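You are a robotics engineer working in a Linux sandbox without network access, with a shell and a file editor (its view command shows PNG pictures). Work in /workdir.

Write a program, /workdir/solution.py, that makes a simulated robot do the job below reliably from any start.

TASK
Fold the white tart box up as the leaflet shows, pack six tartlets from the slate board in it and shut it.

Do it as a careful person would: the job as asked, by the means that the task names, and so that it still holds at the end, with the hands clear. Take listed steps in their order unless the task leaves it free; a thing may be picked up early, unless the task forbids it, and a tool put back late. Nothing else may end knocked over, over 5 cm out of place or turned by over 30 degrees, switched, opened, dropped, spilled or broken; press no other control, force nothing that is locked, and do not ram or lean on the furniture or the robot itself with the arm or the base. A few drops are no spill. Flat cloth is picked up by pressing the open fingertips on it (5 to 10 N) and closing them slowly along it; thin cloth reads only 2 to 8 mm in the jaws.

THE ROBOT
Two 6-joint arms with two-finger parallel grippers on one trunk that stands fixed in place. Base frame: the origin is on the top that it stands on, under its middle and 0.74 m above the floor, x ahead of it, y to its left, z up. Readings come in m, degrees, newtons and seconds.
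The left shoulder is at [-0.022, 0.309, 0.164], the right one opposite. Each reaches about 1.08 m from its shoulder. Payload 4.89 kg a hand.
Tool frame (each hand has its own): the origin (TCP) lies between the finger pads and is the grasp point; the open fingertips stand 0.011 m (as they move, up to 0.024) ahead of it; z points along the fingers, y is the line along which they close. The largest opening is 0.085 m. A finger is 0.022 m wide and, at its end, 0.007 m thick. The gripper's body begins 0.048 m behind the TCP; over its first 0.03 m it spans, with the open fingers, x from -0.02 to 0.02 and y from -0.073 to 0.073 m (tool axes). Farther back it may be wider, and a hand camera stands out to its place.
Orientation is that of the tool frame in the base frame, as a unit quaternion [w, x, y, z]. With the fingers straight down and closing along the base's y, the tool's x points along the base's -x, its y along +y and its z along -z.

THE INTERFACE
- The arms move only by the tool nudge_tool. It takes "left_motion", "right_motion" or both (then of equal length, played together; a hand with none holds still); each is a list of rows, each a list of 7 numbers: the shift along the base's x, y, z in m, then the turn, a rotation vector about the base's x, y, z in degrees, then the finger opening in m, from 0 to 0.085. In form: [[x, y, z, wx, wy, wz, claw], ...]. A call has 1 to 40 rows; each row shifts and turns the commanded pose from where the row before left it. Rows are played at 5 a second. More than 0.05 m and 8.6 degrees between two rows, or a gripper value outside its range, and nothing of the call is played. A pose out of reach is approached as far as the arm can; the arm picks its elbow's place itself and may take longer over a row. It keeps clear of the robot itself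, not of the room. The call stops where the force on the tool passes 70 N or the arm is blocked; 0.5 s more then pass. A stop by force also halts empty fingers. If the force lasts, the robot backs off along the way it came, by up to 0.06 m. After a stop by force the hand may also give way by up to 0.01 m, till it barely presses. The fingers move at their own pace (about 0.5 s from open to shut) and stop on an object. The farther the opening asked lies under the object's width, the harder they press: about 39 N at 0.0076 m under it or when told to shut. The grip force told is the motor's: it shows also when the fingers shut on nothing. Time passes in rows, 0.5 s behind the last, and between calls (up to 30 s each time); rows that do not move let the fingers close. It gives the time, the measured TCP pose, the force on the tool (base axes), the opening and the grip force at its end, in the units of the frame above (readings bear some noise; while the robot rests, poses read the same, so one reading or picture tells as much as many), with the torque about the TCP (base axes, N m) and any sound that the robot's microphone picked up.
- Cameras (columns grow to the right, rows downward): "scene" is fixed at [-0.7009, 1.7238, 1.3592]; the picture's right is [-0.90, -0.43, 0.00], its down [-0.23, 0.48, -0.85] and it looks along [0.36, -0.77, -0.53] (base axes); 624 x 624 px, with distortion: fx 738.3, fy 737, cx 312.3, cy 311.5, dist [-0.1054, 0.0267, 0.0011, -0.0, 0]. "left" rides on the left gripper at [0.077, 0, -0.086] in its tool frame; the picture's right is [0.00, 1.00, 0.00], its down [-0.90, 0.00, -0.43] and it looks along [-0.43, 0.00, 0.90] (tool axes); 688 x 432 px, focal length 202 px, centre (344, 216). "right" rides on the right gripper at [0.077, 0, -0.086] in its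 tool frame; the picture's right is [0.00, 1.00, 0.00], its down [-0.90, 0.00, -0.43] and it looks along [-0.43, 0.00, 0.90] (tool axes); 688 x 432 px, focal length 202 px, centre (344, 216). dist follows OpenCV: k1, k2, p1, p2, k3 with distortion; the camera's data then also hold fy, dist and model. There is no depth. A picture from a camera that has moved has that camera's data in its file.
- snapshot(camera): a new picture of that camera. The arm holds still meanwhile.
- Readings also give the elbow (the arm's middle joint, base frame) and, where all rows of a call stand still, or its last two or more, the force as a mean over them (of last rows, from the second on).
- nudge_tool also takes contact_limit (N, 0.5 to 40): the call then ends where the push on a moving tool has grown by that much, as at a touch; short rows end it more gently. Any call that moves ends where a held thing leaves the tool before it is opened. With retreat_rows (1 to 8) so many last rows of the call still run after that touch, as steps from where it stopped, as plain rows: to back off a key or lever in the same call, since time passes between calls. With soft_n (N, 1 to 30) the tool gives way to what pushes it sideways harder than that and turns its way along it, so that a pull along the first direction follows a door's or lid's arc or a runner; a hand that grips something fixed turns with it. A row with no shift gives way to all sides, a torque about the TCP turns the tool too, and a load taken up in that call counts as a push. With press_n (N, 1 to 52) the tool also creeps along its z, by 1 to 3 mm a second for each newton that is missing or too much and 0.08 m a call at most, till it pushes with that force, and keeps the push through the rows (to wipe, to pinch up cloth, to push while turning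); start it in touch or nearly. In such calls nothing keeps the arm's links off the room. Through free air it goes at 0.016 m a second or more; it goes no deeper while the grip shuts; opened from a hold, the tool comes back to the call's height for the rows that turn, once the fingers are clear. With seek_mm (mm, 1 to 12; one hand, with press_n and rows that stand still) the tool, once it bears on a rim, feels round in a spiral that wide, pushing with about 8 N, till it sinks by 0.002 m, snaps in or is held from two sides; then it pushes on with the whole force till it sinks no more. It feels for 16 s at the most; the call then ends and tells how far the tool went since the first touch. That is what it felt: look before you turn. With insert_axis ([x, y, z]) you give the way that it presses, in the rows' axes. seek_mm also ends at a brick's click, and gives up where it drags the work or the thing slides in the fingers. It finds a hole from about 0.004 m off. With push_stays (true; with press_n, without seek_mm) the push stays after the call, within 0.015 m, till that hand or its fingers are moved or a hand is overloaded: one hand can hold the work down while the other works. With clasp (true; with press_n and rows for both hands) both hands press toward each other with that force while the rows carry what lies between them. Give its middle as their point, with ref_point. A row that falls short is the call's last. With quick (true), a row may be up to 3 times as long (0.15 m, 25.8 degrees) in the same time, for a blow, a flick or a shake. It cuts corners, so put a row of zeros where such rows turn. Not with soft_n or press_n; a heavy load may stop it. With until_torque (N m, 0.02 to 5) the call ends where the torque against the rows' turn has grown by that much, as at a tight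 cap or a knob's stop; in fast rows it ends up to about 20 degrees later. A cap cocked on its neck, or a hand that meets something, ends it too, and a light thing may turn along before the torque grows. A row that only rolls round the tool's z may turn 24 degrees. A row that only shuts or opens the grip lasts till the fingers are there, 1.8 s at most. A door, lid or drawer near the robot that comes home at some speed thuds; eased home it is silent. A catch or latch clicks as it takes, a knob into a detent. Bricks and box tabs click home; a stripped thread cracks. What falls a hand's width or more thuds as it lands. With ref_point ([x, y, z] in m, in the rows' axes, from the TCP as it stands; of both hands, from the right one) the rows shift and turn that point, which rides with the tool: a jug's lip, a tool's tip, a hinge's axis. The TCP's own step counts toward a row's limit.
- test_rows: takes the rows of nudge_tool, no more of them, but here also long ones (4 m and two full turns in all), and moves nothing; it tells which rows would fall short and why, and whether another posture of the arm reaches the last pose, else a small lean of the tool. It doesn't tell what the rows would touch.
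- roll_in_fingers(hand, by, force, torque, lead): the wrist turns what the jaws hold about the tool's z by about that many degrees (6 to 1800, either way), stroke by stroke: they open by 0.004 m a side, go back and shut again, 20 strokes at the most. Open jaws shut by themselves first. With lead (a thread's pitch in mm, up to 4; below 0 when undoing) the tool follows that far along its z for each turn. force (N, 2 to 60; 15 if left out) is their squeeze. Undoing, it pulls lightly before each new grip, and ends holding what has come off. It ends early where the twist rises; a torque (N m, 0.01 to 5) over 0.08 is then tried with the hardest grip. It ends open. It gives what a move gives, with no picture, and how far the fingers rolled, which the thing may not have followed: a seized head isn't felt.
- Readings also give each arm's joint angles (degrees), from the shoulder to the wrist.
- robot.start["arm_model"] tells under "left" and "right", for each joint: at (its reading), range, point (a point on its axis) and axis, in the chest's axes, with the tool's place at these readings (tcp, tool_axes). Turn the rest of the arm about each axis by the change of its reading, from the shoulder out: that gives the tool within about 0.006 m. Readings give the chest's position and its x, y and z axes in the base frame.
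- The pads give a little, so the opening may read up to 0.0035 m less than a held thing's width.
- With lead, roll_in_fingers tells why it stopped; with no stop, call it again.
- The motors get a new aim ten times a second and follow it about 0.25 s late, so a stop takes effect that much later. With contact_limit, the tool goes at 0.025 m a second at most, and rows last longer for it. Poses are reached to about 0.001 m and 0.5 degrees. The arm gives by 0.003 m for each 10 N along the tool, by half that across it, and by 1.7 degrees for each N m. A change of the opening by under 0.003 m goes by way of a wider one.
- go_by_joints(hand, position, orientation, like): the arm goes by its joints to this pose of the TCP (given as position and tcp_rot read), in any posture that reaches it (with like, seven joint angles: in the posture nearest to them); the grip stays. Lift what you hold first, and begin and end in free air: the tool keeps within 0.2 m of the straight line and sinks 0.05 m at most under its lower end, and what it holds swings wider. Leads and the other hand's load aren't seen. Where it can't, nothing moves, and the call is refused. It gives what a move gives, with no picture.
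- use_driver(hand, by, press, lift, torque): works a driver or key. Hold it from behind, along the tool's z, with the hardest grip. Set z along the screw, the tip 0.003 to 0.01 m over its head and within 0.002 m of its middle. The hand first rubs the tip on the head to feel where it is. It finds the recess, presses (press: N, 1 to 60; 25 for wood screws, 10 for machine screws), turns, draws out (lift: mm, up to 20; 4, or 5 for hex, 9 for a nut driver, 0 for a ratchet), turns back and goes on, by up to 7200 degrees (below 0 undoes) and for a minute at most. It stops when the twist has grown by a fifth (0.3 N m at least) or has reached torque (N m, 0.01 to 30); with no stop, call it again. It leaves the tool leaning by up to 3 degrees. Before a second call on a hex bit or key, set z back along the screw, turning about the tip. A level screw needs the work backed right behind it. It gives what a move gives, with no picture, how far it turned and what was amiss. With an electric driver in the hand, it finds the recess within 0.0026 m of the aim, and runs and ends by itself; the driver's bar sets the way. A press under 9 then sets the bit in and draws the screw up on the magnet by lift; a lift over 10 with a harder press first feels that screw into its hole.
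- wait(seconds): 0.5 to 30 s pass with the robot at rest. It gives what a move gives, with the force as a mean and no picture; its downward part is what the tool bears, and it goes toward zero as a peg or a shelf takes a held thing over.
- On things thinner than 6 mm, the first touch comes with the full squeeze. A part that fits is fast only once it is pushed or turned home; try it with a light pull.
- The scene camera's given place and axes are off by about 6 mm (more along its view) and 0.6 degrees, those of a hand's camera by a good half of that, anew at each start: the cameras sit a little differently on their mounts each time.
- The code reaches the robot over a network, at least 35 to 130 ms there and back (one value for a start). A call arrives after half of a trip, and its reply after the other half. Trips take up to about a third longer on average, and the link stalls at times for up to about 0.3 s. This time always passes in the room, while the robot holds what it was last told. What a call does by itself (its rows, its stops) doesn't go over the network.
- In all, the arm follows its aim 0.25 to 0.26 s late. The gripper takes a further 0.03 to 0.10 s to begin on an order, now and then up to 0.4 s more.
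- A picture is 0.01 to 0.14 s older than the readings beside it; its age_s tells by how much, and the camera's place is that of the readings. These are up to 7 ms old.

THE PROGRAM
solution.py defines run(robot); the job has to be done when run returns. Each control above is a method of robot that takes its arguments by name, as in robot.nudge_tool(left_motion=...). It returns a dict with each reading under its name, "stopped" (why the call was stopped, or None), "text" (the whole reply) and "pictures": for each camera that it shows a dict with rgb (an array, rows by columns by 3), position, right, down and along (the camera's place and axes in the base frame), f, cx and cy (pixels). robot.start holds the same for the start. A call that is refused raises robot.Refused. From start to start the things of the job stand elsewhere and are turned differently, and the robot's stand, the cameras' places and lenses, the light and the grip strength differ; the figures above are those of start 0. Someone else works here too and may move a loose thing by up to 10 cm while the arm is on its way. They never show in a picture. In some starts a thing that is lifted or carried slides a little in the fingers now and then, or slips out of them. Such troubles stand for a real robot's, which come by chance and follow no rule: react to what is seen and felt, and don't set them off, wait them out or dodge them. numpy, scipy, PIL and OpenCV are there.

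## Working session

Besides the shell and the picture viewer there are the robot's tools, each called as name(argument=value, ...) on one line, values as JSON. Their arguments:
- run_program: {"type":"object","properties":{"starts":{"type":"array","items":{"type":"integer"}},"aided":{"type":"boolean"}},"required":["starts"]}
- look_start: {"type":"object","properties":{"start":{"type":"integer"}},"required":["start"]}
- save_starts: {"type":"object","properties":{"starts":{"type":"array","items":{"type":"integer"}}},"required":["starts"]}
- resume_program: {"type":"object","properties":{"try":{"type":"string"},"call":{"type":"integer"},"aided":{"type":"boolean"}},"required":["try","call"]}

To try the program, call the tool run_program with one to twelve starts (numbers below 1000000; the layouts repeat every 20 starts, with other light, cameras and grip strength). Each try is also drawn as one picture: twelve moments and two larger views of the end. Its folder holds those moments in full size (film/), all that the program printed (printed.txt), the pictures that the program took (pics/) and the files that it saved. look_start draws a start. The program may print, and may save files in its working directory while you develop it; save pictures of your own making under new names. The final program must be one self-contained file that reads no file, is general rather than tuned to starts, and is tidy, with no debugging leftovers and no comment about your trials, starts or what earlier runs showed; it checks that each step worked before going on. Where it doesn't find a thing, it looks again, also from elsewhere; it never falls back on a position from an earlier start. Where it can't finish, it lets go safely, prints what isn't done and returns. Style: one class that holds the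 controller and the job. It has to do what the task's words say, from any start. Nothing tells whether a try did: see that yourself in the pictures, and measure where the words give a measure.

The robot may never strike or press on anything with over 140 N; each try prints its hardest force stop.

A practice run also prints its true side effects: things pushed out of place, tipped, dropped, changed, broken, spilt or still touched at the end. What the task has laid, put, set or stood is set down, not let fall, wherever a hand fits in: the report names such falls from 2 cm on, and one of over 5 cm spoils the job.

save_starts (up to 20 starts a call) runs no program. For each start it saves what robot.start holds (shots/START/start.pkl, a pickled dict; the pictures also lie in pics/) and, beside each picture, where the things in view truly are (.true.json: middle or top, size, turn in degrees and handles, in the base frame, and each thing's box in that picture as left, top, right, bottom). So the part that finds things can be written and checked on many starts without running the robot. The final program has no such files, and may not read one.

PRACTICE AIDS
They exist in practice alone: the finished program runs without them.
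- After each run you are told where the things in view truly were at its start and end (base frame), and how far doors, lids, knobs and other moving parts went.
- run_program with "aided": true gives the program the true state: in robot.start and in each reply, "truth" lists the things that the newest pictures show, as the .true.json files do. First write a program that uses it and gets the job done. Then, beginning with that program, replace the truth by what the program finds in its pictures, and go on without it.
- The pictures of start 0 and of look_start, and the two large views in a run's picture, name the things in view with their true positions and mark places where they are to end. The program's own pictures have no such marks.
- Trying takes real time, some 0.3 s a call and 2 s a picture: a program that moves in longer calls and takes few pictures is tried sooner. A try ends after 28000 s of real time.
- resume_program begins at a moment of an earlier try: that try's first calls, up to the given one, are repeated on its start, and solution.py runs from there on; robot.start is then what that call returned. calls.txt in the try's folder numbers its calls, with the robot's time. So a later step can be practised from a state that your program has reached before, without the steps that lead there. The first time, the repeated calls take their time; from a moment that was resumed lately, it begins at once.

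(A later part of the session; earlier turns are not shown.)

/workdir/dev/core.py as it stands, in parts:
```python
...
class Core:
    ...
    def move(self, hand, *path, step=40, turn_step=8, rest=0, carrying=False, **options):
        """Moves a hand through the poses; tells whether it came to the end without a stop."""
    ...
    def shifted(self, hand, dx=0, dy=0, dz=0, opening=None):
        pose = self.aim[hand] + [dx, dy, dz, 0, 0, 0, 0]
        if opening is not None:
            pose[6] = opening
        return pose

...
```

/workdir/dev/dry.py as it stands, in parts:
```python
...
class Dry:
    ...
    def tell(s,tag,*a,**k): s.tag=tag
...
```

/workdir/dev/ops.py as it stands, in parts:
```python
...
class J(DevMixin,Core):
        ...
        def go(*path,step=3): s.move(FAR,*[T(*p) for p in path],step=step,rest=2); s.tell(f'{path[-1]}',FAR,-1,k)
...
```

```bash
cd /workdir; cat dev/ops.py; echo -----; cat solution.py; echo ----; cat dev/dv.py
```

```text
from dv import *
import card
def arc(out,hinge,along,r,deg,under=0):
    c,s=cs(deg); out=np.array(out,float); e=np.array([-out[1],out[0]])
    return np.array([*((hinge+r*c+under*s)*out+np.abs(e)*along),1.5+r*s-under*c])
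class J(DevMixin,Core):
    def travel(s,hand,goal,height=150):
        ok=super().travel(hand,goal,height)
        if not ok: print('   !! travel failed',s.ncall,hand,np.round(goal).tolist(),np.round(s.measured(hand)).tolist()); savelog(); raise Trouble('travel')
        return ok
    def drag_to(s,goal,uv=(30,-30),lean=(5,-8)):
        for k in range(8):
            s.sense(); e=np.array(goal)-s.box[:2]
            if np.linalg.norm(e)<6: break
            d=e/0.8; d*=min(1,70/np.linalg.norm(d))
            roll=(np.degrees(np.arctan2(d[1],d[0]))-10)%180+10-s.box[2]
            s.travel(FAR,s.at((*uv,12),lean,roll),90); s.move(FAR,s.at((*uv,-3),lean,roll),step=2,contact_limit=3); s.press(FAR,10)
            s.move(FAR,s.shifted(FAR,*d),step=4,press_n=10,insert_axis=[0,0,-1]); s.move(FAR,s.shifted(FAR,dz=20)); s.tell(f'drag {np.round(d)}',keys='x')
    def edge(s,point,out,lean,roll):
        """Shut fingers whose tip edge on the side away from out lies at the point."""
        pose=s.at(point,lean,roll); R=attitude(pose); o=np.array([*spin(out,s.box[2]),0])
        pose[:3]+=R[:,0]*11*np.sign(R[:,0]@o); return pose
    def catch_edge(s,hand,P,R,out,k,want=10):
        s.travel(hand,P(R+7,0,2,10),120)
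        dz=-2.5
        for i in range(4):
            s.move(hand,P(R+7,0,2,dz),step=3,rest=2); f=s.force(hand)[2]
            if 1<f<6: break
            dz+=(f-3)/3.5 if f>1 else -1
        r=R-3
        for i in range(6):
            s.move(hand,P(r,0,2,dz),step=1.5,rest=2); f=s.force(hand)[:2]@out
            if abs(f-want)<2.5: break
            r-=np.clip((want-f)/2.5,-2,3)
        s.tell(f'edge dz{dz:.1f} r{r:.1f}',hand,0,k); return r+f/2.3-R,dz
    def fold_side(s,sg,top=140):
        out=np.array((sg,0)); v=10 if sg>0 else -22; roll=0 if sg>0 else -180; k='RS RF RB' if sg>0 else 'LS LF LB'
        off=0
        def P(r,deg,lam,dz=0,under=0): return s.edge(arc(out,106.5+off,v,r,deg,under)+[0,0,dz],out,(sg*lam,0),roll)
        off,dz=s.catch_edge(NEAR,P,45.2,out,k); r=37.8
        s.move(NEAR,P(r,0,2,dz),step=2)
        s.move(NEAR,*[P(r,d,min(15,2+d*0.6),dz) for d in(8,14,20,26,32,38,44)],step=2,rest=2); s.tell(f'pass1 off{off:.1f}',NEAR,0,k)
        s.move(NEAR,P(46,20,10,-2),P(50,0,8,3),step=4); s.tell('back',NEAR,0,k)
        s.move(NEAR,P(38,0,10,3),step=3,rest=2); s.tell('under',NEAR,0,k); off-=2
        s.move(NEAR,*[P(rr,d,12) for rr,d in((39,10),(38,20),(37,30),(36,40))],step=2.5,rest=2); s.tell('40',NEAR,0,k)
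        s.move(NEAR,*[P(rr,d,10) for rr,d in((36,50),(35,60),(34,70),(33,85))],*[P(33,d,6,0,1.5) for d in(105,120,132)],P(33,top,4,0,0),step=3,rest=6); s.tell('top',NEAR,0,k)
        s.move(NEAR,*[P(36,d,8,0,1.5) for d in(130,110,90,75)],P(45,70,8,30),step=6); s.tell('free',NEAR,0,k)
    def slide(s,hand,goal,tip,lean,roll):
        s.travel(hand,s.at(tip,lean,roll,34),110); s.move(hand,s.shifted(hand,opening=0),rest=2); s.tell('gripped',hand,0,'RS')
        path=[]
        for g in np.atleast_2d(goal):
            for b in np.linspace(s.box,g,4)[1:]:
                s.box=b; path.append(s.at(tip,lean,roll,0))
        s.move(hand,*path,step=8,turn_step=2,rest=2); s.tell('slid',hand,0,'RS')
        s.move(hand,s.at(tip,lean,roll,30),rest=1); s.move(hand,s.at(np.add(tip,(0,0,50)),lean,roll,30),step=15); s.tell('letgo',hand,0,'RS')
    def ear_pose(s,sg,end,deg,leans,roll,z=14,back_off=False):
        lean=[np.interp(deg,[0,30,60,90,150],np.array(leans)[:,i]) for i in(0,1)]
        R=attitude([0,0,0,*lean,roll]); finger=-sg*np.sign(R[0,1]); rise=(44-z)/-R[2,2]
        corners=np.array([R@[x,finger*y,-h] for x in(-11,11) for y,h in((0,0),(7,0),(12,8),(12,rise),(0,rise))])
        c,si=cs(deg); along=np.array([-sg*si,end*c]); back=np.array([sg*c,end*si]); r=np.interp(deg,[90,150],[30,36])
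        depth=corners[:,:2]@back; wgt=np.exp(-(depth-depth.min())/2); touch=wgt@corners[:,:2]/wgt.sum()
        tip=np.array([106.5*sg,78.2*end])+along*(r-touch@along)+back*(1.5-depth.min())
        outside=112 if back_off else np.interp(deg,[115,150],[126,109.5])
        opening=max(outside-sg*tip[0],0)*np.clip((deg-35)/35,0,1)
        return s.at((*tip,z),lean,roll,opening,finger)
    def fold_ear(s,hand,sg,end,leans,roll,z=14,top=165):
        k=('R' if sg>0 else 'L'); k=f"{k}S {k}{'F' if end<0 else 'B'}"
        def P(deg,dz=0,b=False): return s.ear_pose(sg,end,deg,leans,roll,z,b)+[0,0,dz,0,0,0,0]
        s.travel(hand,P(-36,45),110); s.move(hand,P(-36),step=10)
        s.move(hand,*[P(d) for d in range(-20,91,10)],step=6,rest=2); s.tell('ear90',hand,0,k)
        s.move(hand,*[P(d) for d in np.linspace(100,top,7)],step=4,rest=6); s.tell('eartop',hand,0,k)
        s.move(hand,*[P(d,0,True) for d in(150,135,120,110,100,90,80)],P(74,0,True),P(74,55,True),step=8); s.tell('earfree',hand,0,k)
    def park_near(s): s.travel(NEAR,np.array([30,190,380,0,0,-90,0.]),200)
    def lift(s,hand,dz=60): s.move(hand,s.shifted(hand,dz=dz),step=15); s.settle(hand)
    def stand_back(s,roll=None):
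        s.lift(FAR,70); s.travel(FAR,np.array([170,-20,150,0,-20,s.aim[FAR][5] if roll is None else roll,0.]))
    def raise_front(s,u=0):
        out=np.array((0,-1)); off=0; k='FW WT IW RS LS RF LF'
        def P(r,deg,lam,dz=0,under=0): return s.edge(arc(out,81.5+off,u,r,deg,under)+[0,0,dz],out,(0,-lam),90)
        off,dz=s.catch_edge(FAR,P,93.5,out,k,12); r=85.3
        s.move(FAR,P(r,0,2,dz),step=1.5,rest=1)
        s.move(FAR,*[P(rr,d,lam,dz) for rr,d,lam in((r,3,5),(r,6,9),(r-.5,9,13),(r-1,12,16),(83,15,18),(81,18,20),(78,22,20),(75,26,20))],step=1.5,rest=2); s.tell(f'pass1 off{off:.1f}',FAR,0,k)
        s.move(FAR,P(84,16,20),P(96,8,18),P(99,0,14,5),step=4); s.tell('back',FAR,0,k); off=(off-2)/2-1
        s.move(FAR,P(84,0,14,5),step=3,rest=2); s.tell('under',FAR,0,k)
        for path in(((81,7),(78.5,15)),((76.5,30),),((75,45),(75,60)),((76,75),(77,95))):
            s.move(FAR,*[P(rr,d,26) for rr,d in path],step=3,rest=2); s.tell(f'{path[-1]}',FAR,0,k)
    def roll_front(s,u=0):
        k='FW WT IW RS LS RF LF'
        def T(v,z,lam=0,outer=None): return s.at((u,v,z),(0,-lam),180,0 if outer is None else (v-outer)/cs(lam)[0],-1)
        def go(*path,step=3): s.move(FAR,*[T(*p) for p in path],step=step,rest=2); s.tell(f'{path[-1]}',FAR,-1,k)
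        go((-98,75,18),step=5); go((-80,79,18),(-66,78,18),(-60,70,20))
        go((-60,70,22,-100)); go((-56,58,22,-96)); go((-53,46,18,-85)); go((-55,36,12,-84)); go((-58,27,6,-84)); go((-60,8,0,-84))
        for attempt in range(2):
            go((-68,6,0,-83),step=2); go((-78.5,6,0,-78.5),step=2)
            if s.measured(FAR)[6]<10.5: return
            go((-66,10,0,-85),(-56,40,15,-85),(-66,53,22,-84),step=6); go((-67,42,22,-84)); go((-67,36,22,-84)); go((-60,40,15,-85),(-52,20,0,-84),(-52,6,0,-84),step=5)
    def lock_roll(s,u=0):
        k='FW WT IW RS LS RF LF'
        s.move(FAR,s.shifted(FAR,opening=20),rest=1)
        s.move(FAR,s.at((u,-78,60),(0,0),180,20),s.at((u,-76,58),(0,0),180,0),step=10,rest=1); s.tell('above',FAR,0,k); s.need(FW=(85,95))
        for z in(42,36):
            s.move(FAR,s.at((u,-76,z),(0,0),180,0),step=3,rest=2); s.tell(f'press{z}',FAR,0,k)
        s.move(FAR,s.at((u,-76,60),(0,0),180,0),step=8,rest=1); s.tell('pressed',FAR,0,k); s.need(FW=(85,95))
    def lid_pose(s,deg,depth,lean,w,u=60,r=234.5,roll=0):
        """Rear pad on the end edge of the flap, its lowest tip corner depth below it."""
        R=attitude([0,0,0,*lean,roll]); finger=np.sign(R[1,1]); low=-11*np.sign(R[2,0])*R[:,0]
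        return s.at(arc((0,1),81.5,u,r,deg)+R[:,2]*depth-low*[0,1,1],lean,roll,w,finger)
    def in_panel(s,panel,angles,point,lean,roll,opening,finger=0,twist=0):
        """Fingers along a lid panel, from its far end, closing across it; point is in the flat blank's axes."""
        R,t=card.frames(angles)[panel]; c,si=cs(lean); z=np.array([-si,-c,0]); y=np.array([0,0,-1.0 if abs(roll)<90 else 1.0])
        axes=R@turn((0,1,0),twist)@np.column_stack([np.cross(y,z),y,z])
        return s.at(R@np.array(point,float)+t,*lean_and_roll(axes,roll),opening,finger)
    def carry(s,hand,goals,tip,lean,roll):
        path=[]
        for g in goals:
            for b in np.linspace(s.box,g,3)[1:]:
                s.box=b; path.append(s.at(tip,lean,roll,0))
        s.move(hand,*path,step=10,turn_step=2,rest=2); s.tell('slid',hand,0,'RS')
    def raise_lid(s):
        k='BW LID FL RW'
        def P(deg,depth=2,ly=15,w=70,r=188,dz=0): return s.lid_pose(deg,depth,(10,ly),w,120,r,-20)+[0,0,dz,0,0,0,0]
        s.travel(NEAR,P(0,r=197,dz=12),100); dz=-1.5
        for i in range(4):
            s.move(NEAR,P(0,r=197,dz=dz),step=3,rest=2); f=s.force(NEAR)[2]
            if 0.8<f<5: break
            dz+=(f-2.5)/3.5 if f>0.8 else -1
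        r=186
        for i in range(6):
            s.move(NEAR,P(0,r=r,dz=dz),step=1.5,rest=2); f=s.force(NEAR)[1]
            if abs(f-5)<1.5: break
            r-=np.clip((5-f)/2,-2,3)
        s.tell(f'edge dz{dz:.1f} r{r:.1f}',NEAR,1,k)
        for d in((3,6,10),(15,20,25,30,36)):
            s.move(NEAR,*[P(a,r=r-a/20,dz=dz) for a in d],step=5,rest=2); s.tell(f'pass1 {d[-1]}',NEAR,1,k); s.need(BW=(2,50))
        s.move(NEAR,P(24,r=r+2),P(14,r=r+8),P(8,r=200),P(3,r=204,ly=20,w=80),step=8,rest=1); s.tell('back',NEAR,1,k)
        s.move(NEAR,P(10,20,22,80,191),step=5,rest=1); s.tell('under',NEAR,1,k)
        s.move(NEAR,*[P(a,20,ly,w,188) for a,ly,w in((18,22,80),(26,20,75),(35,18,70),(45,15,60))],step=8,rest=1); s.tell('45',NEAR,1,k)
        s.move(NEAR,*[P(a,d,ly,w,187) for a,d,ly,w in((55,22,12,50),(65,24,8,45),(75,26,4,40),(85,28,0,35))],s.in_panel('RW',dict(BW=89,LID=10),(124,241,0),15,0,24,1),step=8,rest=1); s.tell('up',NEAR,1,k); s.need(BW=(70,100))
    def wing_grip(s,sg,deg,w=0,BW=50,LID=40,up=0):
        k='RW' if sg>0 else 'LW'
        return s.in_panel(k,{'BW':BW,'LID':LID,k:deg},(124*sg,241+up,1.5),15*sg,-sg*0.01 if sg>0 else -180,w)
    def crease_lid(s):
        k='BW LID FL RW'
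        s.move(NEAR,s.wing_grip(1,0,0,89,10),step=3,rest=3); s.tell('gripped',NEAR,0,k)
        s.move(NEAR,*[s.wing_grip(1,0,0,b,l) for b,l in((75,28),(60,46),(45,64),(32,80),(20,92))],step=4,rest=2); s.tell('creased',NEAR,0,k)
        s.move(NEAR,*[s.wing_grip(1,0,0,b,l) for b,l in((30,72),(40,56),(50,40))],step=4,rest=2); s.tell('upright',NEAR,0,k)
    def turn_wing(s,sg):
        k='BW LID FL '+('RW' if sg>0 else 'LW')
        s.move(NEAR,*[s.wing_grip(sg,a) for a in range(8,121,8)],rest=2); s.tell('wing',NEAR,0,k); s.need(**{k[-2:]:(80,150)})
        s.move(NEAR,*[s.wing_grip(sg,a) for a in range(112,63,-8)],s.wing_grip(sg,64,24),s.wing_grip(sg,64,24,up=85),step=20); s.tell('free',NEAR,0,k)
    def pinch_pose(s,sg,deg,more=0,up=0):
        psi=np.interp(deg,[60,90,120,150],[40,28,10,0]); c,si=cs(deg); cp,sp=cs(psi); r=np.interp(deg,[110,160],[35.5,25])
        front=np.array([r*c,np.maximum(35.5*si,0)])+np.array([sp,cp])*1.5
        w=(front[1]+1.5+11*sp)/cp; mid=front-np.array([sp,cp])*w/2
        return s.in_panel('LID',dict(BW=50,LID=40),(sg*(103+mid[0]),243+up,1.5+mid[1]),27*sg,0 if sg>0 else -180,np.clip(w+more,0,85),0,sg*psi)
    def pinch_wing(s,sg):
        k='BW LID FL '+('RW' if sg>0 else 'LW')
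        s.move(NEAR,s.pinch_pose(sg,62,30,85),step=20,rest=1); s.move(NEAR,s.pinch_pose(sg,62,30),step=12,rest=1); s.tell('astride',NEAR,0,k)
        for d in((62,75,90),(105,120,135),(150,160,170)):
            s.move(NEAR,*[s.pinch_pose(sg,a) for a in d],step=4,turn_step=4,rest=2); s.tell(f'pinch{d[-1]}',NEAR,0,k)
        s.move(NEAR,s.pinch_pose(sg,180,-10),rest=3); s.tell('flat',NEAR,0,k)
        s.move(NEAR,*[s.pinch_pose(sg,a,m) for a,m in((165,2),(150,4),(135,6),(120,8),(105,10),(90,14),(80,24))],s.pinch_pose(sg,80,24,85),step=12,turn_step=6); s.tell('free',NEAR,0,k)
    def flap_grip(s,BW,LID,FL,w=0,up=0,u=-10): return s.in_panel('FL',dict(BW=BW,LID=LID,FL=FL),(u,292+up,1.5),0,-180,w)
    def fold_flap(s):
        k='BW LID FL RW LW'
        s.move(NEAR,s.flap_grip(50,40,0,70,40),step=20,rest=1); s.move(NEAR,s.flap_grip(50,40,0,70),s.flap_grip(50,40,0,30),s.flap_grip(50,40,0,0),step=10,rest=3); s.tell('gripped',NEAR,0,k)
        s.move(NEAR,*[s.flap_grip(*a) for a in np.linspace((50,40,0),(30,10,110),12)[1:]],step=15,rest=2); s.tell('flap',NEAR,0,k)
        s.move(NEAR,*[s.flap_grip(*a) for a in np.linspace((30,10,110),(42,25,60),6)[1:]],s.flap_grip(42,25,60,30),s.flap_grip(42,25,60,80,40),step=15,rest=2); s.tell('free',NEAR,0,k)
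LBL=((-12,-22),(-20,-14),(-24,-4),(-22,-5),(-12,-15))
RBL=((6,-20),(14,-10),(14,-2),(10,-8),(8,-12))
LFL=((-6,0),(-8,-2),(-6,-4),(-6,-4),(-6,-2))
RFL=((10,-12),(10,-12),(8,-12),(5,-12),(5,-12))
-----
import sys; sys.path.insert(0,'/workdir/dev')
from ops import *
def run(robot):
    s=J(robot); s.restore('031_start13/state_raised.pkl'); s.sense(); s.roll_front()
    s.lock_roll(); s.mark('locked')
    G=((45,-78.2,14),(10,0),180)
    s.move(FAR,s.at((45,-78.2,60),*G[1:],30),step=15); s.move(FAR,s.at(*G,30),step=12); s.move(FAR,s.at(*G,0),rest=2)
    s.lift(NEAR,100)
    s.carry(FAR,[(155,130,4),(157,75,2),(157,28,0)],*G); s.sense(); s.mark('Q')
    s.raise_lid(); s.mark('lid'); s.crease_lid(); s.mark('creased')
    s.turn_wing(1); s.mark('rw1'); s.pinch_wing(1); s.mark('rw2')
    s.carry(FAR,[(157,50,0)],*G); s.sense()
    s.travel(NEAR,s.wing_grip(-1,0,70,up=85),260); s.move(NEAR,s.wing_grip(-1,0,70),s.wing_grip(-1,0,30),s.wing_grip(-1,0),step=12,rest=3); s.tell('lw',NEAR,0,'BW LID LW')
    s.turn_wing(-1); s.mark('lw1'); s.pinch_wing(-1); s.mark('lw2'); s.fold_flap(); s.mark('flap'); savelog()
----
import sys; sys.path.insert(0,'/workdir/dev')
from core import *
import pickle, model
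from PIL import Image
from lib import SHORT
PIV={'RS':(106.5,0),'LS':(-106.5,0),'FW':(0,-81.5),'BW':(0,81.5)}
class DevMixin:
    ncall=0; stage=''; worst=None
    def parts(s):
        o={}
        for t in s.truth:
            if 'now' in t:
                k=SHORT.get(t['name'][15:],t['name'])
                if s.mirror[1]<0 and k in('RS','LS','RF','LF','RB','LB','LW','RW'): k={'R':'L','L':'R'}[k[0]]+k[1]
                o[k]=t
        return o
    @property
    def truth(s): return s.reply.get('truth',[])
    def truebox(s):
        b=[t for t in s.truth if t['name']=='white tart box'][0]
        c=np.array(b['centre'][:2])*1000*s.mirror[:2]; yaw=b['yaw'] if s.mirror[1]>0 else (360-b['yaw'])%360-180
        P=s.parts(); A=[(0,0)];Bq=[c]
        for k,v in PIV.items():
            if k in P: A.append(v);Bq.append(np.array(P[k]['pivot'][:2])*1000*s.mirror[:2])
        A=np.array([spin(a,yaw) for a in A]);Bq=np.array(Bq)
        a=A-A.mean(0);q=Bq-Bq.mean(0)
        d=np.degrees((a[:,0]*q[:,1]-a[:,1]*q[:,0]).sum()/((a*a).sum()+50**2))
        return np.array([*(Bq.mean(0)-spin(A.mean(0),d)),yaw+d]),b
    def sense(s): s.box=s.truebox()[0]
    def send(s,hand,part,rows,options):
        super().send(hand,part,rows,options); s.ncall+=1
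        st=s.reply['stopped']
        if st and not('contact_limit' in options and 'changed by' in st): print('   !!',s.ncall,hand,st[:110])
        ex=[l for l in s.reply['text'].split('\n') if l and not l.startswith(('left','right','time_s','chest','head pan','stopped in','stops so'))]
        if ex: print('   ..',s.ncall,' | '.join(e[:120] for e in ex))
        miss=np.linalg.norm(s.measured(hand)[:3]-part[-1][:3])
        if not st and miss>16: print('   !! miss',s.ncall,hand,round(miss))
        other=s.aim[FAR if hand==NEAR else NEAR]
        LOG.append((s.stage,s.ncall,hand,part,other.copy(),s.box.copy()))
    def tell(s,tag,hand=None,f=0,keys=None):
        P=s.parts(); ang=' '.join(f"{k}={P[k]['now']:.0f}" for k in (keys.split() if keys else P) if k in P)
        bx,b=s.truebox(); m=''
        if hand: m=f"{np.round(s.tip(hand,f),1).tolist()} F{np.round(s.force(hand),1).tolist()} w{s.measured(hand)[6]:.1f}"
        print(f"{s.ncall}:{tag}",m,ang,np.round(bx,1).tolist(),f"tilt{b['tilt']}" if b['tilt'] else '')
    def need(s,**rng):
        P=s.parts()
        for k,(a,b) in rng.items():
            if k in P and not a<=P[k]['now']<=b: savelog(); raise Trouble(f'{k} {P[k]["now"]}')
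    def snap(s,cam,name=None):
        r=s.robot.snapshot(camera=s.side.get(cam,cam)); s.ncall+=1
        s.reply=dict(s.reply,truth=r.get('truth',[]))
        if name: pickle.dump(r,open(name+'.pkl','wb')); Image.fromarray(r['pictures'][s.side.get(cam,cam)]['rgb']).save(name+'.png')
        return r
    def mark(s,name):
        pickle.dump(dict(aim=s.aim,box=s.box,mirror=s.mirror),open(f'state_{name}.pkl','wb')); print(f'== {name} at call {s.ncall}'); s.stage=name
    def restore(s,path):
        d=pickle.load(open('/workdir/runs/'+path,'rb')); s.face(d['mirror'][1]<0); s.aim=d['aim']; s.box=d['box']
LOG=[]
def savelog(): pickle.dump(LOG,open('log.pkl','wb'))
```

```bash
cd /workdir; cat runs/038_start13/printed.txt | cut -c1-260
```

```text
1:(-98, 75, 18) [-1.9, -98.9, 74.6] F[0.1, -1.0, 0.0] w0.2 FW=74 WT=5 IW=21 RS=79 LS=80 RF=87 LF=86 [131.8, 206.2, -1.5] 
2:(-60, 70, 20) [-1.6, -59.7, 72.2] F[-0.9, -1.7, 4.3] w0.2 FW=93 WT=12 IW=33 RS=79 LS=79 RF=105 LF=105 [131.8, 206.0, -1.6] 
3:(-60, 70, 22, -100) [-2.3, -59.4, 71.7] F[0.5, -1.1, 4.4] w44.4 FW=94 WT=12 IW=33 RS=78 LS=78 RF=112 LF=110 [131.8, 206.0, -1.6] 
4:(-56, 58, 22, -96) [-1.7, -54.4, 61.7] F[-1.4, 1.1, 7.4] w45.1 FW=94 WT=21 IW=45 RS=78 LS=78 RF=111 LF=110 [131.8, 206.0, -1.6] 
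5:(-53, 46, 18, -85) [-1.8, -50.5, 53.4] F[0.7, -1.4, 16.1] w36.2 FW=93 WT=22 IW=65 RS=78 LS=78 RF=104 LF=103 [131.8, 205.8, -1.6] 
6:(-55, 36, 12, -84) [-1.7, -48.4, 50.4] F[0.5, 2.6, 28.3] w34.8 FW=92 WT=18 IW=76 RS=80 LS=80 RF=103 LF=102 [131.8, 205.8, -1.6] 
7:(-58, 27, 6, -84) [-1.7, -50.9, 35.8] F[-1.9, 3.7, 24.5] w34.5 FW=90 WT=21 IW=111 RS=84 LS=84 RF=91 LF=91 [131.8, 205.8, -1.6] 
   !! 8 far stopped in row 7 (right hand): the held thing left the tool; the commanded pose is now the measured one
   !! 9 far stopped in row 4 (right hand): the held thing left the tool; the commanded pose is now the measured one
   !! 10 far stopped in row 3 (right hand): the held thing left the tool; the commanded pose is now the measured one
   !! 11 far stopped in row 3 (right hand): the held thing left the tool; the commanded pose is now the measured one
   !! 12 far stopped in row 3 (right hand): the held thing left the tool; the commanded pose is now the measured one
13:(-60, 8, 0, -84) [-0.7, -44.5, 12.9] F[0.7, 10.0, 7.4] w46.7 FW=90 WT=23 IW=125 RS=86 LS=86 RF=90 LF=90 [132.2, 203.4, -0.8] 
   !! 14 far stopped in row 3 (right hand): the held thing left the tool; the commanded pose is now the measured one
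   !! 15 far stopped in row 5 (right hand): the held thing left the tool; the commanded pose is now the measured one
   !! 16 far stopped in row 5 (right hand): the held thing left the tool; the commanded pose is now the measured one
   !! 17 far stopped in row 5 (right hand): the held thing left the tool; the commanded pose is now the measured one
   !! 18 far stopped in row 5 (right hand): the held thing left the tool; the commanded pose is now the measured one
   !! 19 far stopped in row 5 (right hand): the held thing left the tool; the commanded pose is now the measured one
   !! 20 far stopped in row 5 (right hand): the held thing left the tool; the commanded pose is now the measured one
   !! 21 far stopped in row 5 (right hand): the held thing left the tool; the commanded pose is now the measured one
   !! 22 far stopped in row 4 (right hand): the held thing left the tool; the commanded pose is now the measured one
   !! 23 far stopped in row 4 (right hand): the held thing left the tool; the commanded pose is now the measured one
   !! 24 far stopped in row 4 (right hand): the held thing left the tool; the commanded pose is now the measured one
25:(-68, 6, 0, -83) [0.5, -51.0, 11.2] F[-0.3, 12.1, 7.5] w41.2 FW=90 WT=41 IW=125 RS=88 LS=88 RF=90 LF=90 [132.2, 202.2, -0.6] 
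   !! 26 far stopped in row 2 (right hand): the held thing left the tool; the commanded pose is now the measured one
   !! 27 far stopped in row 5 (right hand): the held thing left the tool; the commanded pose is now the measured one
28:(-78.5, 6, 0, -78.5) [0.0, -76.3, 9.8] F[0.4, -11.4, 15.6] w10.2 FW=91 WT=54 IW=123 RS=88 LS=88 RF=90 LF=90 [132.2, 202.6, -0.8] 
30:above [-0.2, -76.8, 56.8] F[0.1, -0.9, 0.4] w0.0 FW=60 WT=27 IW=80 RS=79 LS=80 RF=87 LF=86 [132.2, 202.8, -0.6] 
Traceback (most recent call last):
  File "solution.py", line 5, in run
    s.lock_roll(); s.mark('locked')
    ~~~~~~~~~~~^^
  File "/workdir/dev/ops.py", line 100, in lock_roll
    s.move(FAR,s.at((u,-78,60),(0,0),180,20),s.at((u,-76,58),(0,0),180,0),step=10,rest=1); s.tell('above',FAR,0,k); s.need(FW=(85,95))
                                                                                                                    ~~~~~~^^^^^^^^^^^^
  File "/workdir/dev/dv.py", line 48, in need
    if k in P and not a<=P[k]['now']<=b: savelog(); raise Trouble(f'{k} {P[k]["now"]}')
                                                    ^^^^^^^^^^^^^^^^^^^^^^^^^^^^^^^^^^^
core.Trouble: FW 60.5
```

```bash
cd /workdir; cat runs/036_start13/solution.py; cat runs/036_start13/printed.txt | cut -c1-220; echo; cat runs/037_start13/printed.txt | cut -c1-220 | head -40
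```

```text
import sys; sys.path.insert(0,'/workdir/dev')
from ops import *
def run(robot):
    s=J(robot); s.restore('031_start13/state_raised.pkl'); s.sense()
    s.roll_front(); s.mark('rolled'); savelog()
1:turned [-1.6, -98.7, 74.5] F[0.8, -1.3, 0.7] w0.2 FW=74 WT=5 IW=21 RS=79 LS=80 RF=87 LF=86 [131.8, 206.2, -1.5] 
2:w(-68, 76, 15) [-2.5, -68.4, 75.7] F[-1.0, -2.3, 1.3] w0.2 FW=92 WT=8 IW=25 RS=79 LS=79 RF=97 LF=98 [131.8, 206.0, -1.5] 
3:w(-65, 65, 10) [-1.2, -64.1, 67.6] F[1.0, -1.1, 6.9] w0.2 FW=93 WT=13 IW=35 RS=79 LS=79 RF=104 LF=105 [131.8, 206.0, -1.6] 
4:w(-67, 53, 3) [-1.4, -65.3, 58.2] F[0.4, 1.2, 11.7] w0.2 FW=93 WT=26 IW=41 RS=79 LS=79 RF=104 LF=104 [131.8, 206.0, -1.6] 
5:w(-73, 47, 0) [-1.2, -69.5, 53.8] F[-0.2, 1.6, 16.4] w0.2 FW=87 WT=38 IW=51 RS=80 LS=80 RF=90 LF=90 [131.8, 205.8, -1.6] 
6:w(-72, 36, 0) [-1.5, -68.8, 46.7] F[-2.1, 3.6, 21.7] w0.2 FW=85 WT=66 IW=51 RS=86 LS=86 RF=89 LF=89 [131.8, 205.8, -1.6] 
7:eased [-0.8, -58.0, 53.0] F[0.2, -0.9, 2.2] w0.2 FW=91 WT=51 IW=36 RS=84 LS=84 RF=95 LF=95 [131.8, 205.8, -1.6] 
8:opened [-1.5, -55.8, 53.8] F[0.6, 0.9, 2.8] w44.1 FW=86 WT=54 IW=38 RS=82 LS=82 RF=91 LF=91 [131.8, 205.8, -1.6] 
9:i(-54, 49, 12, -97) [-1.7, -53.1, 50.3] F[0.1, -0.5, 3.5] w44.1 FW=89 WT=54 IW=40 RS=83 LS=83 RF=94 LF=94 [131.8, 205.8, -1.6] 
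10:i(-52, 44, 12, -85) [-1.3, -51.8, 46.2] F[-0.4, 0.3, 5.5] w33.9 FW=91 WT=55 IW=45 RS=84 LS=84 RF=96 LF=96 [131.8, 205.8, -1.6] 
11:i(-50, 30, 6, -83) [-0.4, -49.4, 32.2] F[0.4, 0.8, 4.8] w33.9 FW=91 WT=69 IW=54 RS=87 LS=87 RF=94 LF=94 [131.8, 205.8, -1.6] 
12:i(-48, 16, 0, -83) [-1.2, -47.7, 17.4] F[-0.3, -0.2, 4.5] w35.7 FW=91 WT=83 IW=54 RS=89 LS=89 RF=93 LF=93 [131.8, 205.8, -1.6] 
13:i(-49, 5, 0, -83) [-1.3, -48.2, 5.6] F[-0.6, -0.2, 2.7] w35.7 FW=89 WT=90 IW=52 RS=89 LS=89 RF=91 LF=91 [131.8, 205.6, -1.4] 
14:i(-60, 5, 0, -83) [-1.4, -59.4, 4.5] F[0.3, 0.0, -1.6] w24.9 FW=89 WT=92 IW=68 RS=89 LS=89 RF=90 LF=90 [131.8, 205.6, -1.4] 
15:i(-68, 5, 0, -83) [-1.1, -64.9, 5.2] F[0.3, 3.2, -0.5] w19.3 FW=89 WT=79 IW=88 RS=88 LS=88 RF=90 LF=90 [131.8, 205.2, -1.5] 
16:i(-74, 5, 0, -82) [-0.9, -72.3, 5.9] F[0.1, 0.3, 0.2] w11.9 FW=90 WT=70 IW=107 RS=88 LS=88 RF=90 LF=90 [131.8, 205.2, -1.5] 
17:i(-78, 5, 0, -78) [-1.2, -75.0, 6.0] F[0.1, -5.3, 3.0] w9.0 FW=90 WT=71 IW=109 RS=88 LS=88 RF=90 LF=90 [131.8, 205.2, -1.5] 
18:open [-1.2, -79.6, 6.0] F[0.1, -0.2, -0.1] w16.6 FW=90 WT=72 IW=107 RS=88 LS=88 RF=90 LF=90 [131.8, 205.2, -1.5] 
19:j(-70, 20, 0, -86) [-1.6, -69.2, 20.2] F[-0.4, -0.1, 0.0] w16.6 FW=90 WT=72 IW=106 RS=88 LS=88 RF=90 LF=90 [131.8, 205.2, -1.5] 
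20:j(-78, 20, 0, -78) [-1.5, -75.0, 19.9] F[-1.9, -2.7, 0.8] w9.1 FW=90 WT=73 IW=107 RS=88 LS=88 RF=90 LF=90 [131.8, 205.2, -1.5] 
21:j(-78, 6, 0, -78) [-1.4, -74.8, 14.0] F[-1.6, -10.7, 20.9] w9.1 FW=90 WT=76 IW=104 RS=89 LS=89 RF=90 LF=90 [131.8, 205.2, -1.5] 
22:open [-1.4, -79.5, 14.7] F[0.2, -0.4, 0.4] w28.7 FW=90 WT=76 IW=103 RS=88 LS=88 RF=90 LF=90 [131.8, 205.2, -1.5] 
== rolled at call 22

1:above [0.3, -76.4, 22.4] F[0.4, 1.2, 2.8] w19.1 FW=88 WT=89 IW=70 RS=89 LS=89 RF=90 LF=90 [132.8, 201.6, -0.2] 
2:press42 [-0.3, -77.0, 42.1] F[-1.8, -1.8, -8.3] w13.0 FW=88 WT=83 IW=81 RS=89 LS=89 RF=90 LF=90 [132.6, 202.2, -0.4] tilt3
3:press36 [-0.4, -78.1, 37.1] F[-2.7, -4.2, -6.4] w13.0 FW=89 WT=83 IW=81 RS=89 LS=89 RF=90 LF=90 [132.6, 202.8, -0.5] tilt1
   !! 4 far stopped in row 4 (left hand): the force on the tool passed its limit at 70 N (the readings are from after the stop); the commanded pose is now the mea
4:pressed [1.6, -76.5, 62.9] F[0.9, 1.7, 0.2] w0.0 FW=53 WT=55 IW=46 RS=79 LS=80 RF=87 LF=86 [132.8, 202.0, 0.0] 
== locked at call 4
   !! 6 far stopped in row 4 (right hand): the force on the tool passed its limit at 70 N (the readings are from after the stop); the commanded pose is now the me
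10:slid [45.7, -73.0, 19.3] F[0.4, 6.9, 15.1] w3.7 RS=79 [166.4, 90.4, -3.0] 
== Q at call 10
18:edge dz0.4 r186.0 [120.7, 273.5, 2.4] F[-0.0, 3.5, 6.0] w71.6 BW=0 LID=-0 RW=1 [166.7, 89.7, -3.1] 
19:pass1 10 [119.5, 268.7, 32.6] F[0.0, -0.2, 0.2] w70.4 BW=0 LID=-0 RW=1 [166.7, 89.7, -3.1] 
20:pass1 36 [119.5, 233.3, 107.5] F[0.2, -0.1, 0.3] w70.4 BW=0 LID=-0 RW=1 [166.7, 89.7, -3.1] 
21:back [120.3, 288.4, 9.7] F[0.7, 0.6, -0.2] w79.5 BW=0 LID=-0 RW=1 [166.7, 89.7, -3.1] 
22:under [117.6, 265.5, 16.1] F[1.0, 0.7, 1.2] w79.5 BW=0 LID=-0 RW=1 [166.7, 89.7, -3.1] 
23:45 [115.6, 212.9, 114.9] F[-0.3, 0.9, -0.3] w59.9 BW=0 LID=-0 RW=1 [166.7, 89.7, -3.1] 
24:up [124.4, 66.0, 158.4] F[-0.1, -0.0, 0.8] w23.9 BW=0 [166.6, 89.2, -3.2] 
== lid at call 24
25:gripped [124.0, 64.7, 157.8] F[-0.1, -0.0, -0.3] w0.0 BW=0 [166.6, 89.2, -3.2] 
26:creased [123.5, 81.4, 121.0] F[-0.0, -0.4, 0.4] w0.0 BW=0 RW=1 [166.7, 89.3, -3.2] 
27:upright [123.4, 110.9, 148.7] F[0.0, -0.2, -0.0] w0.0 RW=1 [166.9, 89.1, -3.3] 
== creased at call 27
28:wing [91.6, 92.8, 147.6] F[0.3, 0.1, -0.1] w0.0 BW=0 RW=1 [167.0, 89.2, -3.3] 
29:free [110.9, 92.8, 233.8] F[-0.5, -0.2, -0.1] w24.3 BW=0 [167.0, 89.0, -3.3] 
== rw1 at call 29
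31:astride [104.6, 99.4, 150.5] F[-0.1, -0.8, -0.2] w83.1 BW=0 RW=0 [166.9, 88.8, -3.3] 
32:pinch90 [92.0, 95.7, 150.1] F[0.1, -0.2, 0.0] w49.2 BW=0 RW=0 [166.9, 88.8, -3.3] 
33:pinch135 [80.1, 99.4, 150.3] F[0.1, 0.1, -0.1] w28.5 BW=0 RW=0 [167.0, 88.8, -3.3] 
34:pinch170 [78.3, 107.7, 150.5] F[-0.1, 0.3, 0.2] w8.2 BW=0 RW=0 [167.0, 88.8, -3.3] 
35:flat [77.9, 110.4, 150.5] F[-0.1, -0.2, -0.1] w0.1 BW=0 RW=0 [167.0, 88.8, -3.3] 
36:free [96.2, 96.7, 235.5] F[0.1, -0.7, 0.7] w75.9 BW=0 [167.0, 88.6, -3.5] 
== rw2 at call 36
37:slid [46.3, -74.9, 17.9] F[0.5, 4.2, 10.6] w3.2 RS=79 [160.6, 108.4, -0.3] 
42:lw [-124.2, 110.1, 150.3] F[-0.2, -0.1, -0.1] w0.0 BW=-0 LW=0 [160.6, 107.8, -0.4] 
43:wing [-92.9, 91.3, 150.4] F[-0.0, -0.0, -0.5] w0.0 BW=-0 LW=0 [160.6, 107.8, -0.4] 
44:free [-112.1, 91.1, 234.7] F[-0.2, 0.6, 0.1] w23.9 BW=-0 [160.6, 107.6, -0.3] 
== lw1 at call 44
46:astride [-104.5, 98.8, 153.5] F[0.3, 1.6, -1.0] w83.8 BW=-0 LW=0 [160.6, 107.4, -0.3] 
47:pinch90 [-92.4, 95.5, 152.6] F[-0.2, -0.1, 0.1] w49.7 BW=-0 LW=0 [160.6, 107.4, -0.3] 
48:pinch135 [-80.0, 98.3, 152.2] F[-0.1, 0.2, 0.0] w28.8 BW=-0 LW=0 [160.6, 107.4, -0.3] 
49:pinch170 [-77.1, 107.6, 152.2] F[-0.0, -0.3, 0.0] w8.9 BW=-0 LW=0 [160.6, 107.2, -0.4] 
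```

```bash
cd /workdir; cat dev/card.py; cat runs/035_start13/printed.txt | cut -c1-200; cat runs/035_start13/solution.py
```

```text
from core import *
def _panels():
    P={'base':(None,None,None,[(-106.5,-81.5),(106.5,-81.5),(106.5,81.5),(-106.5,81.5)])}
    band=lambda u,a,b:[(-u,a),(u,a),(u,b),(-u,b)]
    P['FW']=('base',(0,-81.5),(0,-1),band(106.5,-126.7,-81.5))
    P['WT']=('FW',(0,-126.7),(0,-1),band(106.5,-133.4,-126.7))
    P['IW']=('WT',(0,-133.4),(0,-1),band(103,-175,-133.4))
    P['BW']=('base',(0,81.5),(0,1),band(106.5,81.5,126.7))
    P['LID']=('BW',(0,126.7),(0,1),band(103,126.7,280))
    P['FL']=('LID',(0,280),(0,1),[(-97,280),(97,280),(87,316),(-87,316)])
    for s,n in((1,'R'),(-1,'L')):
        m=lambda pts:[(s*u,v) for u,v in pts]
        P[n+'S']=('base',(s*106.5,0),(s,0),m([(106.5,-78.2),(151.7,-78.2),(151.7,78.2),(106.5,78.2)]))
        P[n+'F']=(n+'S',(0,-78.2),(0,-1),m([(109,-78.2),(109,-135.5),(141,-135.5),(150.5,-120.5),(150.5,-78.2)]))
        P[n+'B']=(n+'S',(0,78.2),(0,1),m([(109,78.2),(109,128.8),(141,128.8),(150.5,113.8),(150.5,78.2)]))
        P[n+'W']=('LID',(s*103,0),(s,0),m([(103,133),(120,140),(133,155),(138.5,173),(138.5,259),(103,272)]))
    return P
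PANELS=_panels()
def frames(ang):
    T={}
    for n,(par,h,o,_) in PANELS.items():
        if par is None: T[n]=(np.eye(3),np.zeros(3)); continue
        R=turn((o[1],-o[0],0),ang.get(n,0)); h=np.array([*h,1.5]); Rp,tp=T[par]
        T[n]=(Rp@R,Rp@(h-R@h)+tp)
    return T
import cv2
def _grid(poly):
    poly=np.array(poly,np.float32); lo,hi=poly.min(0),poly.max(0)
    g=[(u,v) for u in np.linspace(lo[0],hi[0],int((hi[0]-lo[0])/6)+2) for v in np.linspace(lo[1],hi[1],int((hi[1]-lo[1])/6)+2) if cv2.pointPolygonTest(poly,(float(u),float(v)),True)>-0.1]
    return np.column_stack([g,np.full(len(g),1.5)])
GRID={n:_grid(p[3]) for n,p in PANELS.items()}
def cloud(box,ang,names=None):
    T=frames(ang); out={}
    for n in names or PANELS:
        X=GRID[n]@T[n][0].T+T[n][1]; out[n]=X@turn(UP,box[2]).T+[box[0],box[1],0]
    return out
def handboxes(w):
    t=tip_offset(w,0)[2]; B=[]
    for s in(1,-1):
        B+=[('pad',11,(s*w/2,s*(w/2+7)),(t-37.5,t)),('plate',11,(s*(w/2+7),s*(w/2+12)),(t-48,t-7)),('knuckle',15,(s*w/2,s*(w/2+32)),(t-66,t-44))]
    k=62+w*11/85
    B+=[('links',20,(-k,k),(-95,-55)),('palm',20,(-35,35),(-60,-48)),('body',38,(-38,38),(-200,-80))]
    out=[(n,np.array([0,sum(y)/2,sum(z)/2]),np.array([x,abs(y[1]-y[0])/2,abs(z[1]-z[0])/2])) for n,x,y,z in B]
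    return out+[('cam',np.array([83,0,-102]),np.array([20,21,20])),('arm',np.array([50,0,-122]),np.array([30,18,12])),('box',np.array([-43,0,-105]),np.array([10,20,20]))]
def handgap(pose,C,skip=()):
    R=attitude(pose); best=(1e9,)
    for pn,X in C.items():
        L=(X-pose[:3])@R
        for n,c,h in handboxes(pose[6]):
            if (pn,n) in skip or ('*',n) in skip or (pn,'*') in skip: continue
            d=np.abs(L-c)-h; g=(np.linalg.norm(np.maximum(d,0),axis=1)+np.minimum(d.max(1),0)).min()-1.5
            if g<best[0]: best=(round(float(g),1),pn,n)
    return best
def tablegap(pose):
    R=attitude(pose); return min((round(float(pose[2]+(R@c)[2]-np.abs(R[2])@h),1),n) for n,c,h in handboxes(pose[6]) if n!='pad')
1:turned [-1.6, -98.7, 74.5] F[0.8, -1.3, 0.7] w0.2 FW=74 WT=5 IW=21 RS=79 LS=80 RF=87 LF=86 [131.8, 206.2, -1.5] 
2:w(-68, 76, 15) [-2.2, -68.3, 76.0] F[-0.2, -2.1, 0.8] w0.2 FW=92 WT=8 IW=24 RS=79 LS=79 RF=100 LF=100 [131.8, 206.0, -1.5] 
3:w(-65, 65, 10) [-1.4, -64.1, 67.7] F[0.6, -1.2, 6.9] w0.2 FW=93 WT=13 IW=35 RS=79 LS=79 RF=104 LF=105 [131.8, 206.0, -1.6] 
4:w(-67, 53, 3) [-1.5, -65.4, 58.5] F[-1.6, 0.8, 12.3] w0.2 FW=93 WT=25 IW=41 RS=79 LS=79 RF=105 LF=105 [131.8, 206.0, -1.6] 
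5:w(-73, 47, 0) [-1.3, -70.0, 55.0] F[-0.9, 2.3, 17.2] w0.2 FW=88 WT=38 IW=43 RS=79 LS=79 RF=94 LF=94 [131.8, 205.8, -1.6] 
6:w(-71, 33, 0) [-1.2, -67.7, 42.5] F[-0.4, 2.3, 18.8] w0.2 FW=87 WT=90 IW=40 RS=89 LS=89 RF=89 LF=89 [131.8, 205.8, -1.6] 
7:eased [-1.2, -60.4, 53.0] F[-0.8, 0.1, 1.7] w0.2 FW=83 WT=64 IW=28 RS=84 LS=84 RF=89 LF=89 [131.8, 205.8, -1.6] 
8:opened [-1.7, -60.1, 53.3] F[1.1, 1.4, 1.9] w39.7 FW=81 WT=65 IW=31 RS=84 LS=84 RF=88 LF=88 [131.8, 205.8, -1.6] 
9:i(-60, 49, 12, -97) [-1.9, -58.8, 51.1] F[-0.2, 0.8, 2.6] w38.8 FW=81 WT=66 IW=32 RS=84 LS=84 RF=88 LF=88 [131.8, 205.8, -1.6] 
10:i(-60, 45, 15, -85) [-1.4, -60.3, 48.3] F[-0.0, -1.4, 5.2] w25.3 FW=87 WT=66 IW=32 RS=85 LS=85 RF=94 LF=94 [131.8, 205.8, -1.6] 
11:i(-61, 37, 12, -83) [-1.0, -59.5, 39.4] F[-2.0, -1.4, 7.2] w23.9 FW=91 WT=80 IW=38 RS=88 LS=88 RF=94 LF=94 [131.8, 205.8, -1.6] 
12:i(-64, 28, 8, -83) [-0.3, -62.3, 30.7] F[-1.7, -0.9, 8.9] w21.3 FW=90 WT=97 IW=43 RS=90 LS=90 RF=92 LF=92 [131.8, 205.6, -1.4] 
13:i(-69, 20, 3, -83) [0.2, -65.1, 25.5] F[-2.1, 0.1, 15.8] w18.5 FW=90 WT=98 IW=57 RS=90 LS=90 RF=91 LF=91 [131.8, 205.6, -1.4] 
14:i(-74, 15, 0, -82) [0.2, -65.4, 24.6] F[0.2, 3.1, 24.2] w18.5 FW=90 WT=98 IW=57 RS=90 LS=90 RF=90 LF=90 [131.8, 205.6, -1.4] 
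15:i(-78, 9, 0, -78) [0.5, -64.6, 22.4] F[-1.2, 1.6, 32.7] w19.3 FW=90 WT=98 IW=57 RS=90 LS=90 RF=90 LF=90 [131.8, 205.4, -1.4] 
16:open [0.5, -73.2, 24.7] F[0.1, 2.4, 1.7] w28.4 FW=88 WT=94 IW=49 RS=90 LS=90 RF=90 LF=90 [131.8, 205.4, -1.4] 
== rolled at call 16
import sys; sys.path.insert(0,'/workdir/dev')
from ops import *
def run(robot):
    s=J(robot); s.restore('031_start13/state_raised.pkl'); s.sense()
    s.roll_front(); s.mark('rolled'); savelog()
```

```bash
cd /workdir; python - <<'E'
import re
t=open('dev/ops.py').read()
a=t.index("        go((-98,75,18),step=5)"); b=t.index("    def lock_roll")
t=t[:a]+'''        go((-98,75,18),step=5); go((-80,79,18),(-68,76,15),(-65,65,10),(-67,53,3),(-73,47,0),(-72,36,0))
        go((-64,47,0),(-58,53,0),step=5); go((-56,52,-5,-99)); go((-54,49,12,-97),(-52,44,12,-85)); go((-50,30,6,-83),(-46,16,0,-83),(-46,5,0,-83))
        go((-60,5,0,-83),(-68,5,0,-83),step=2); go((-74,5,0,-82),(-79,5,0,-79),step=2)
'''+t[b:]
t=t.replace("s.move(FAR,s.shifted(FAR,opening=20),rest=1)\n        s.move(FAR,s.at((u,-78,60)","s.move(FAR,s.at((u,-79,6),(0,0),180,22),rest=1); s.tell('opened',FAR,0,k)\n        s.move(FAR,s.at((u,-78,60)")
open('dev/ops.py','w').write(t)
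E
sed -n 86,104p dev/ops.py; python dev/dry.py 2>&1 | tail -8
```

```text
            s.move(FAR,*[P(rr,d,26) for rr,d in path],step=3,rest=2); s.tell(f'{path[-1]}',FAR,0,k)
    def roll_front(s,u=0):
        k='FW WT IW RS LS RF LF'
        def T(v,z,lam=0,outer=None): return s.at((u,v,z),(0,-lam),180,0 if outer is None else (v-outer)/cs(lam)[0],-1)
        def go(*path,step=3): s.move(FAR,*[T(*p) for p in path],step=step,rest=2); s.tell(f'{path[-1]}',FAR,-1,k)
        go((-98,75,18),step=5); go((-80,79,18),(-68,76,15),(-65,65,10),(-67,53,3),(-73,47,0),(-72,36,0))
        go((-64,47,0),(-58,53,0),step=5); go((-56,52,-5,-99)); go((-54,49,12,-97),(-52,44,12,-85)); go((-50,30,6,-83),(-46,16,0,-83),(-46,5,0,-83))
        go((-60,5,0,-83),(-68,5,0,-83),step=2); go((-74,5,0,-82),(-79,5,0,-79),step=2)
    def lock_roll(s,u=0):
        k='FW WT IW RS LS RF LF'
        s.move(FAR,s.at((u,-79,6),(0,0),180,22),rest=1); s.tell('opened',FAR,0,k)
        s.move(FAR,s.at((u,-78,60),(0,0),180,20),s.at((u,-76,58),(0,0),180,0),step=10,rest=1); s.tell('above',FAR,0,k); s.need(FW=(85,95))
        for z in(42,36):
            s.move(FAR,s.at((u,-76,z),(0,0),180,0),step=3,rest=2); s.tell(f'press{z}',FAR,0,k)
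        s.move(FAR,s.at((u,-76,60),(0,0),180,0),step=8,rest=1); s.tell('pressed',FAR,0,k); s.need(FW=(85,95))
    def lid_pose(s,deg,depth,lean,w,u=60,r=234.5,roll=0):
        """Rear pad on the end edge of the flap, its lowest tip corner depth below it."""
        R=attitude([0,0,0,*lean,roll]); finger=np.sign(R[1,1]); low=-11*np.sign(R[2,0])*R[:,0]
        return s.at(arc((0,1),81.5,u,r,deg)+R[:,2]*depth-low*[0,1,1],lean,roll,w,finger)
locked: far leaf 8 [142, 128, 84, 2, 0, 180, 8]
locked:carry far leaf 0 [206, -50, 38, 10, 0, 180, 0]
Q:raise_lid/travel/travel near leaf 9 [268, 282, 38, 10, 15, -20, 70]
Q:raise_lid near leaf 3 [268, 281, 24, 10, 15, -20, 70]
Q:raise_lid near own 8 [264, 257, 63, 10, 22, -20, 80]
rw2:carry far leaf 0 [206, -45, 38, 10, 0, 180, 0]
rw2:turn_wing near mast 6 [44, 135, 174, -6, -14, -112, 0]
62 calls
```

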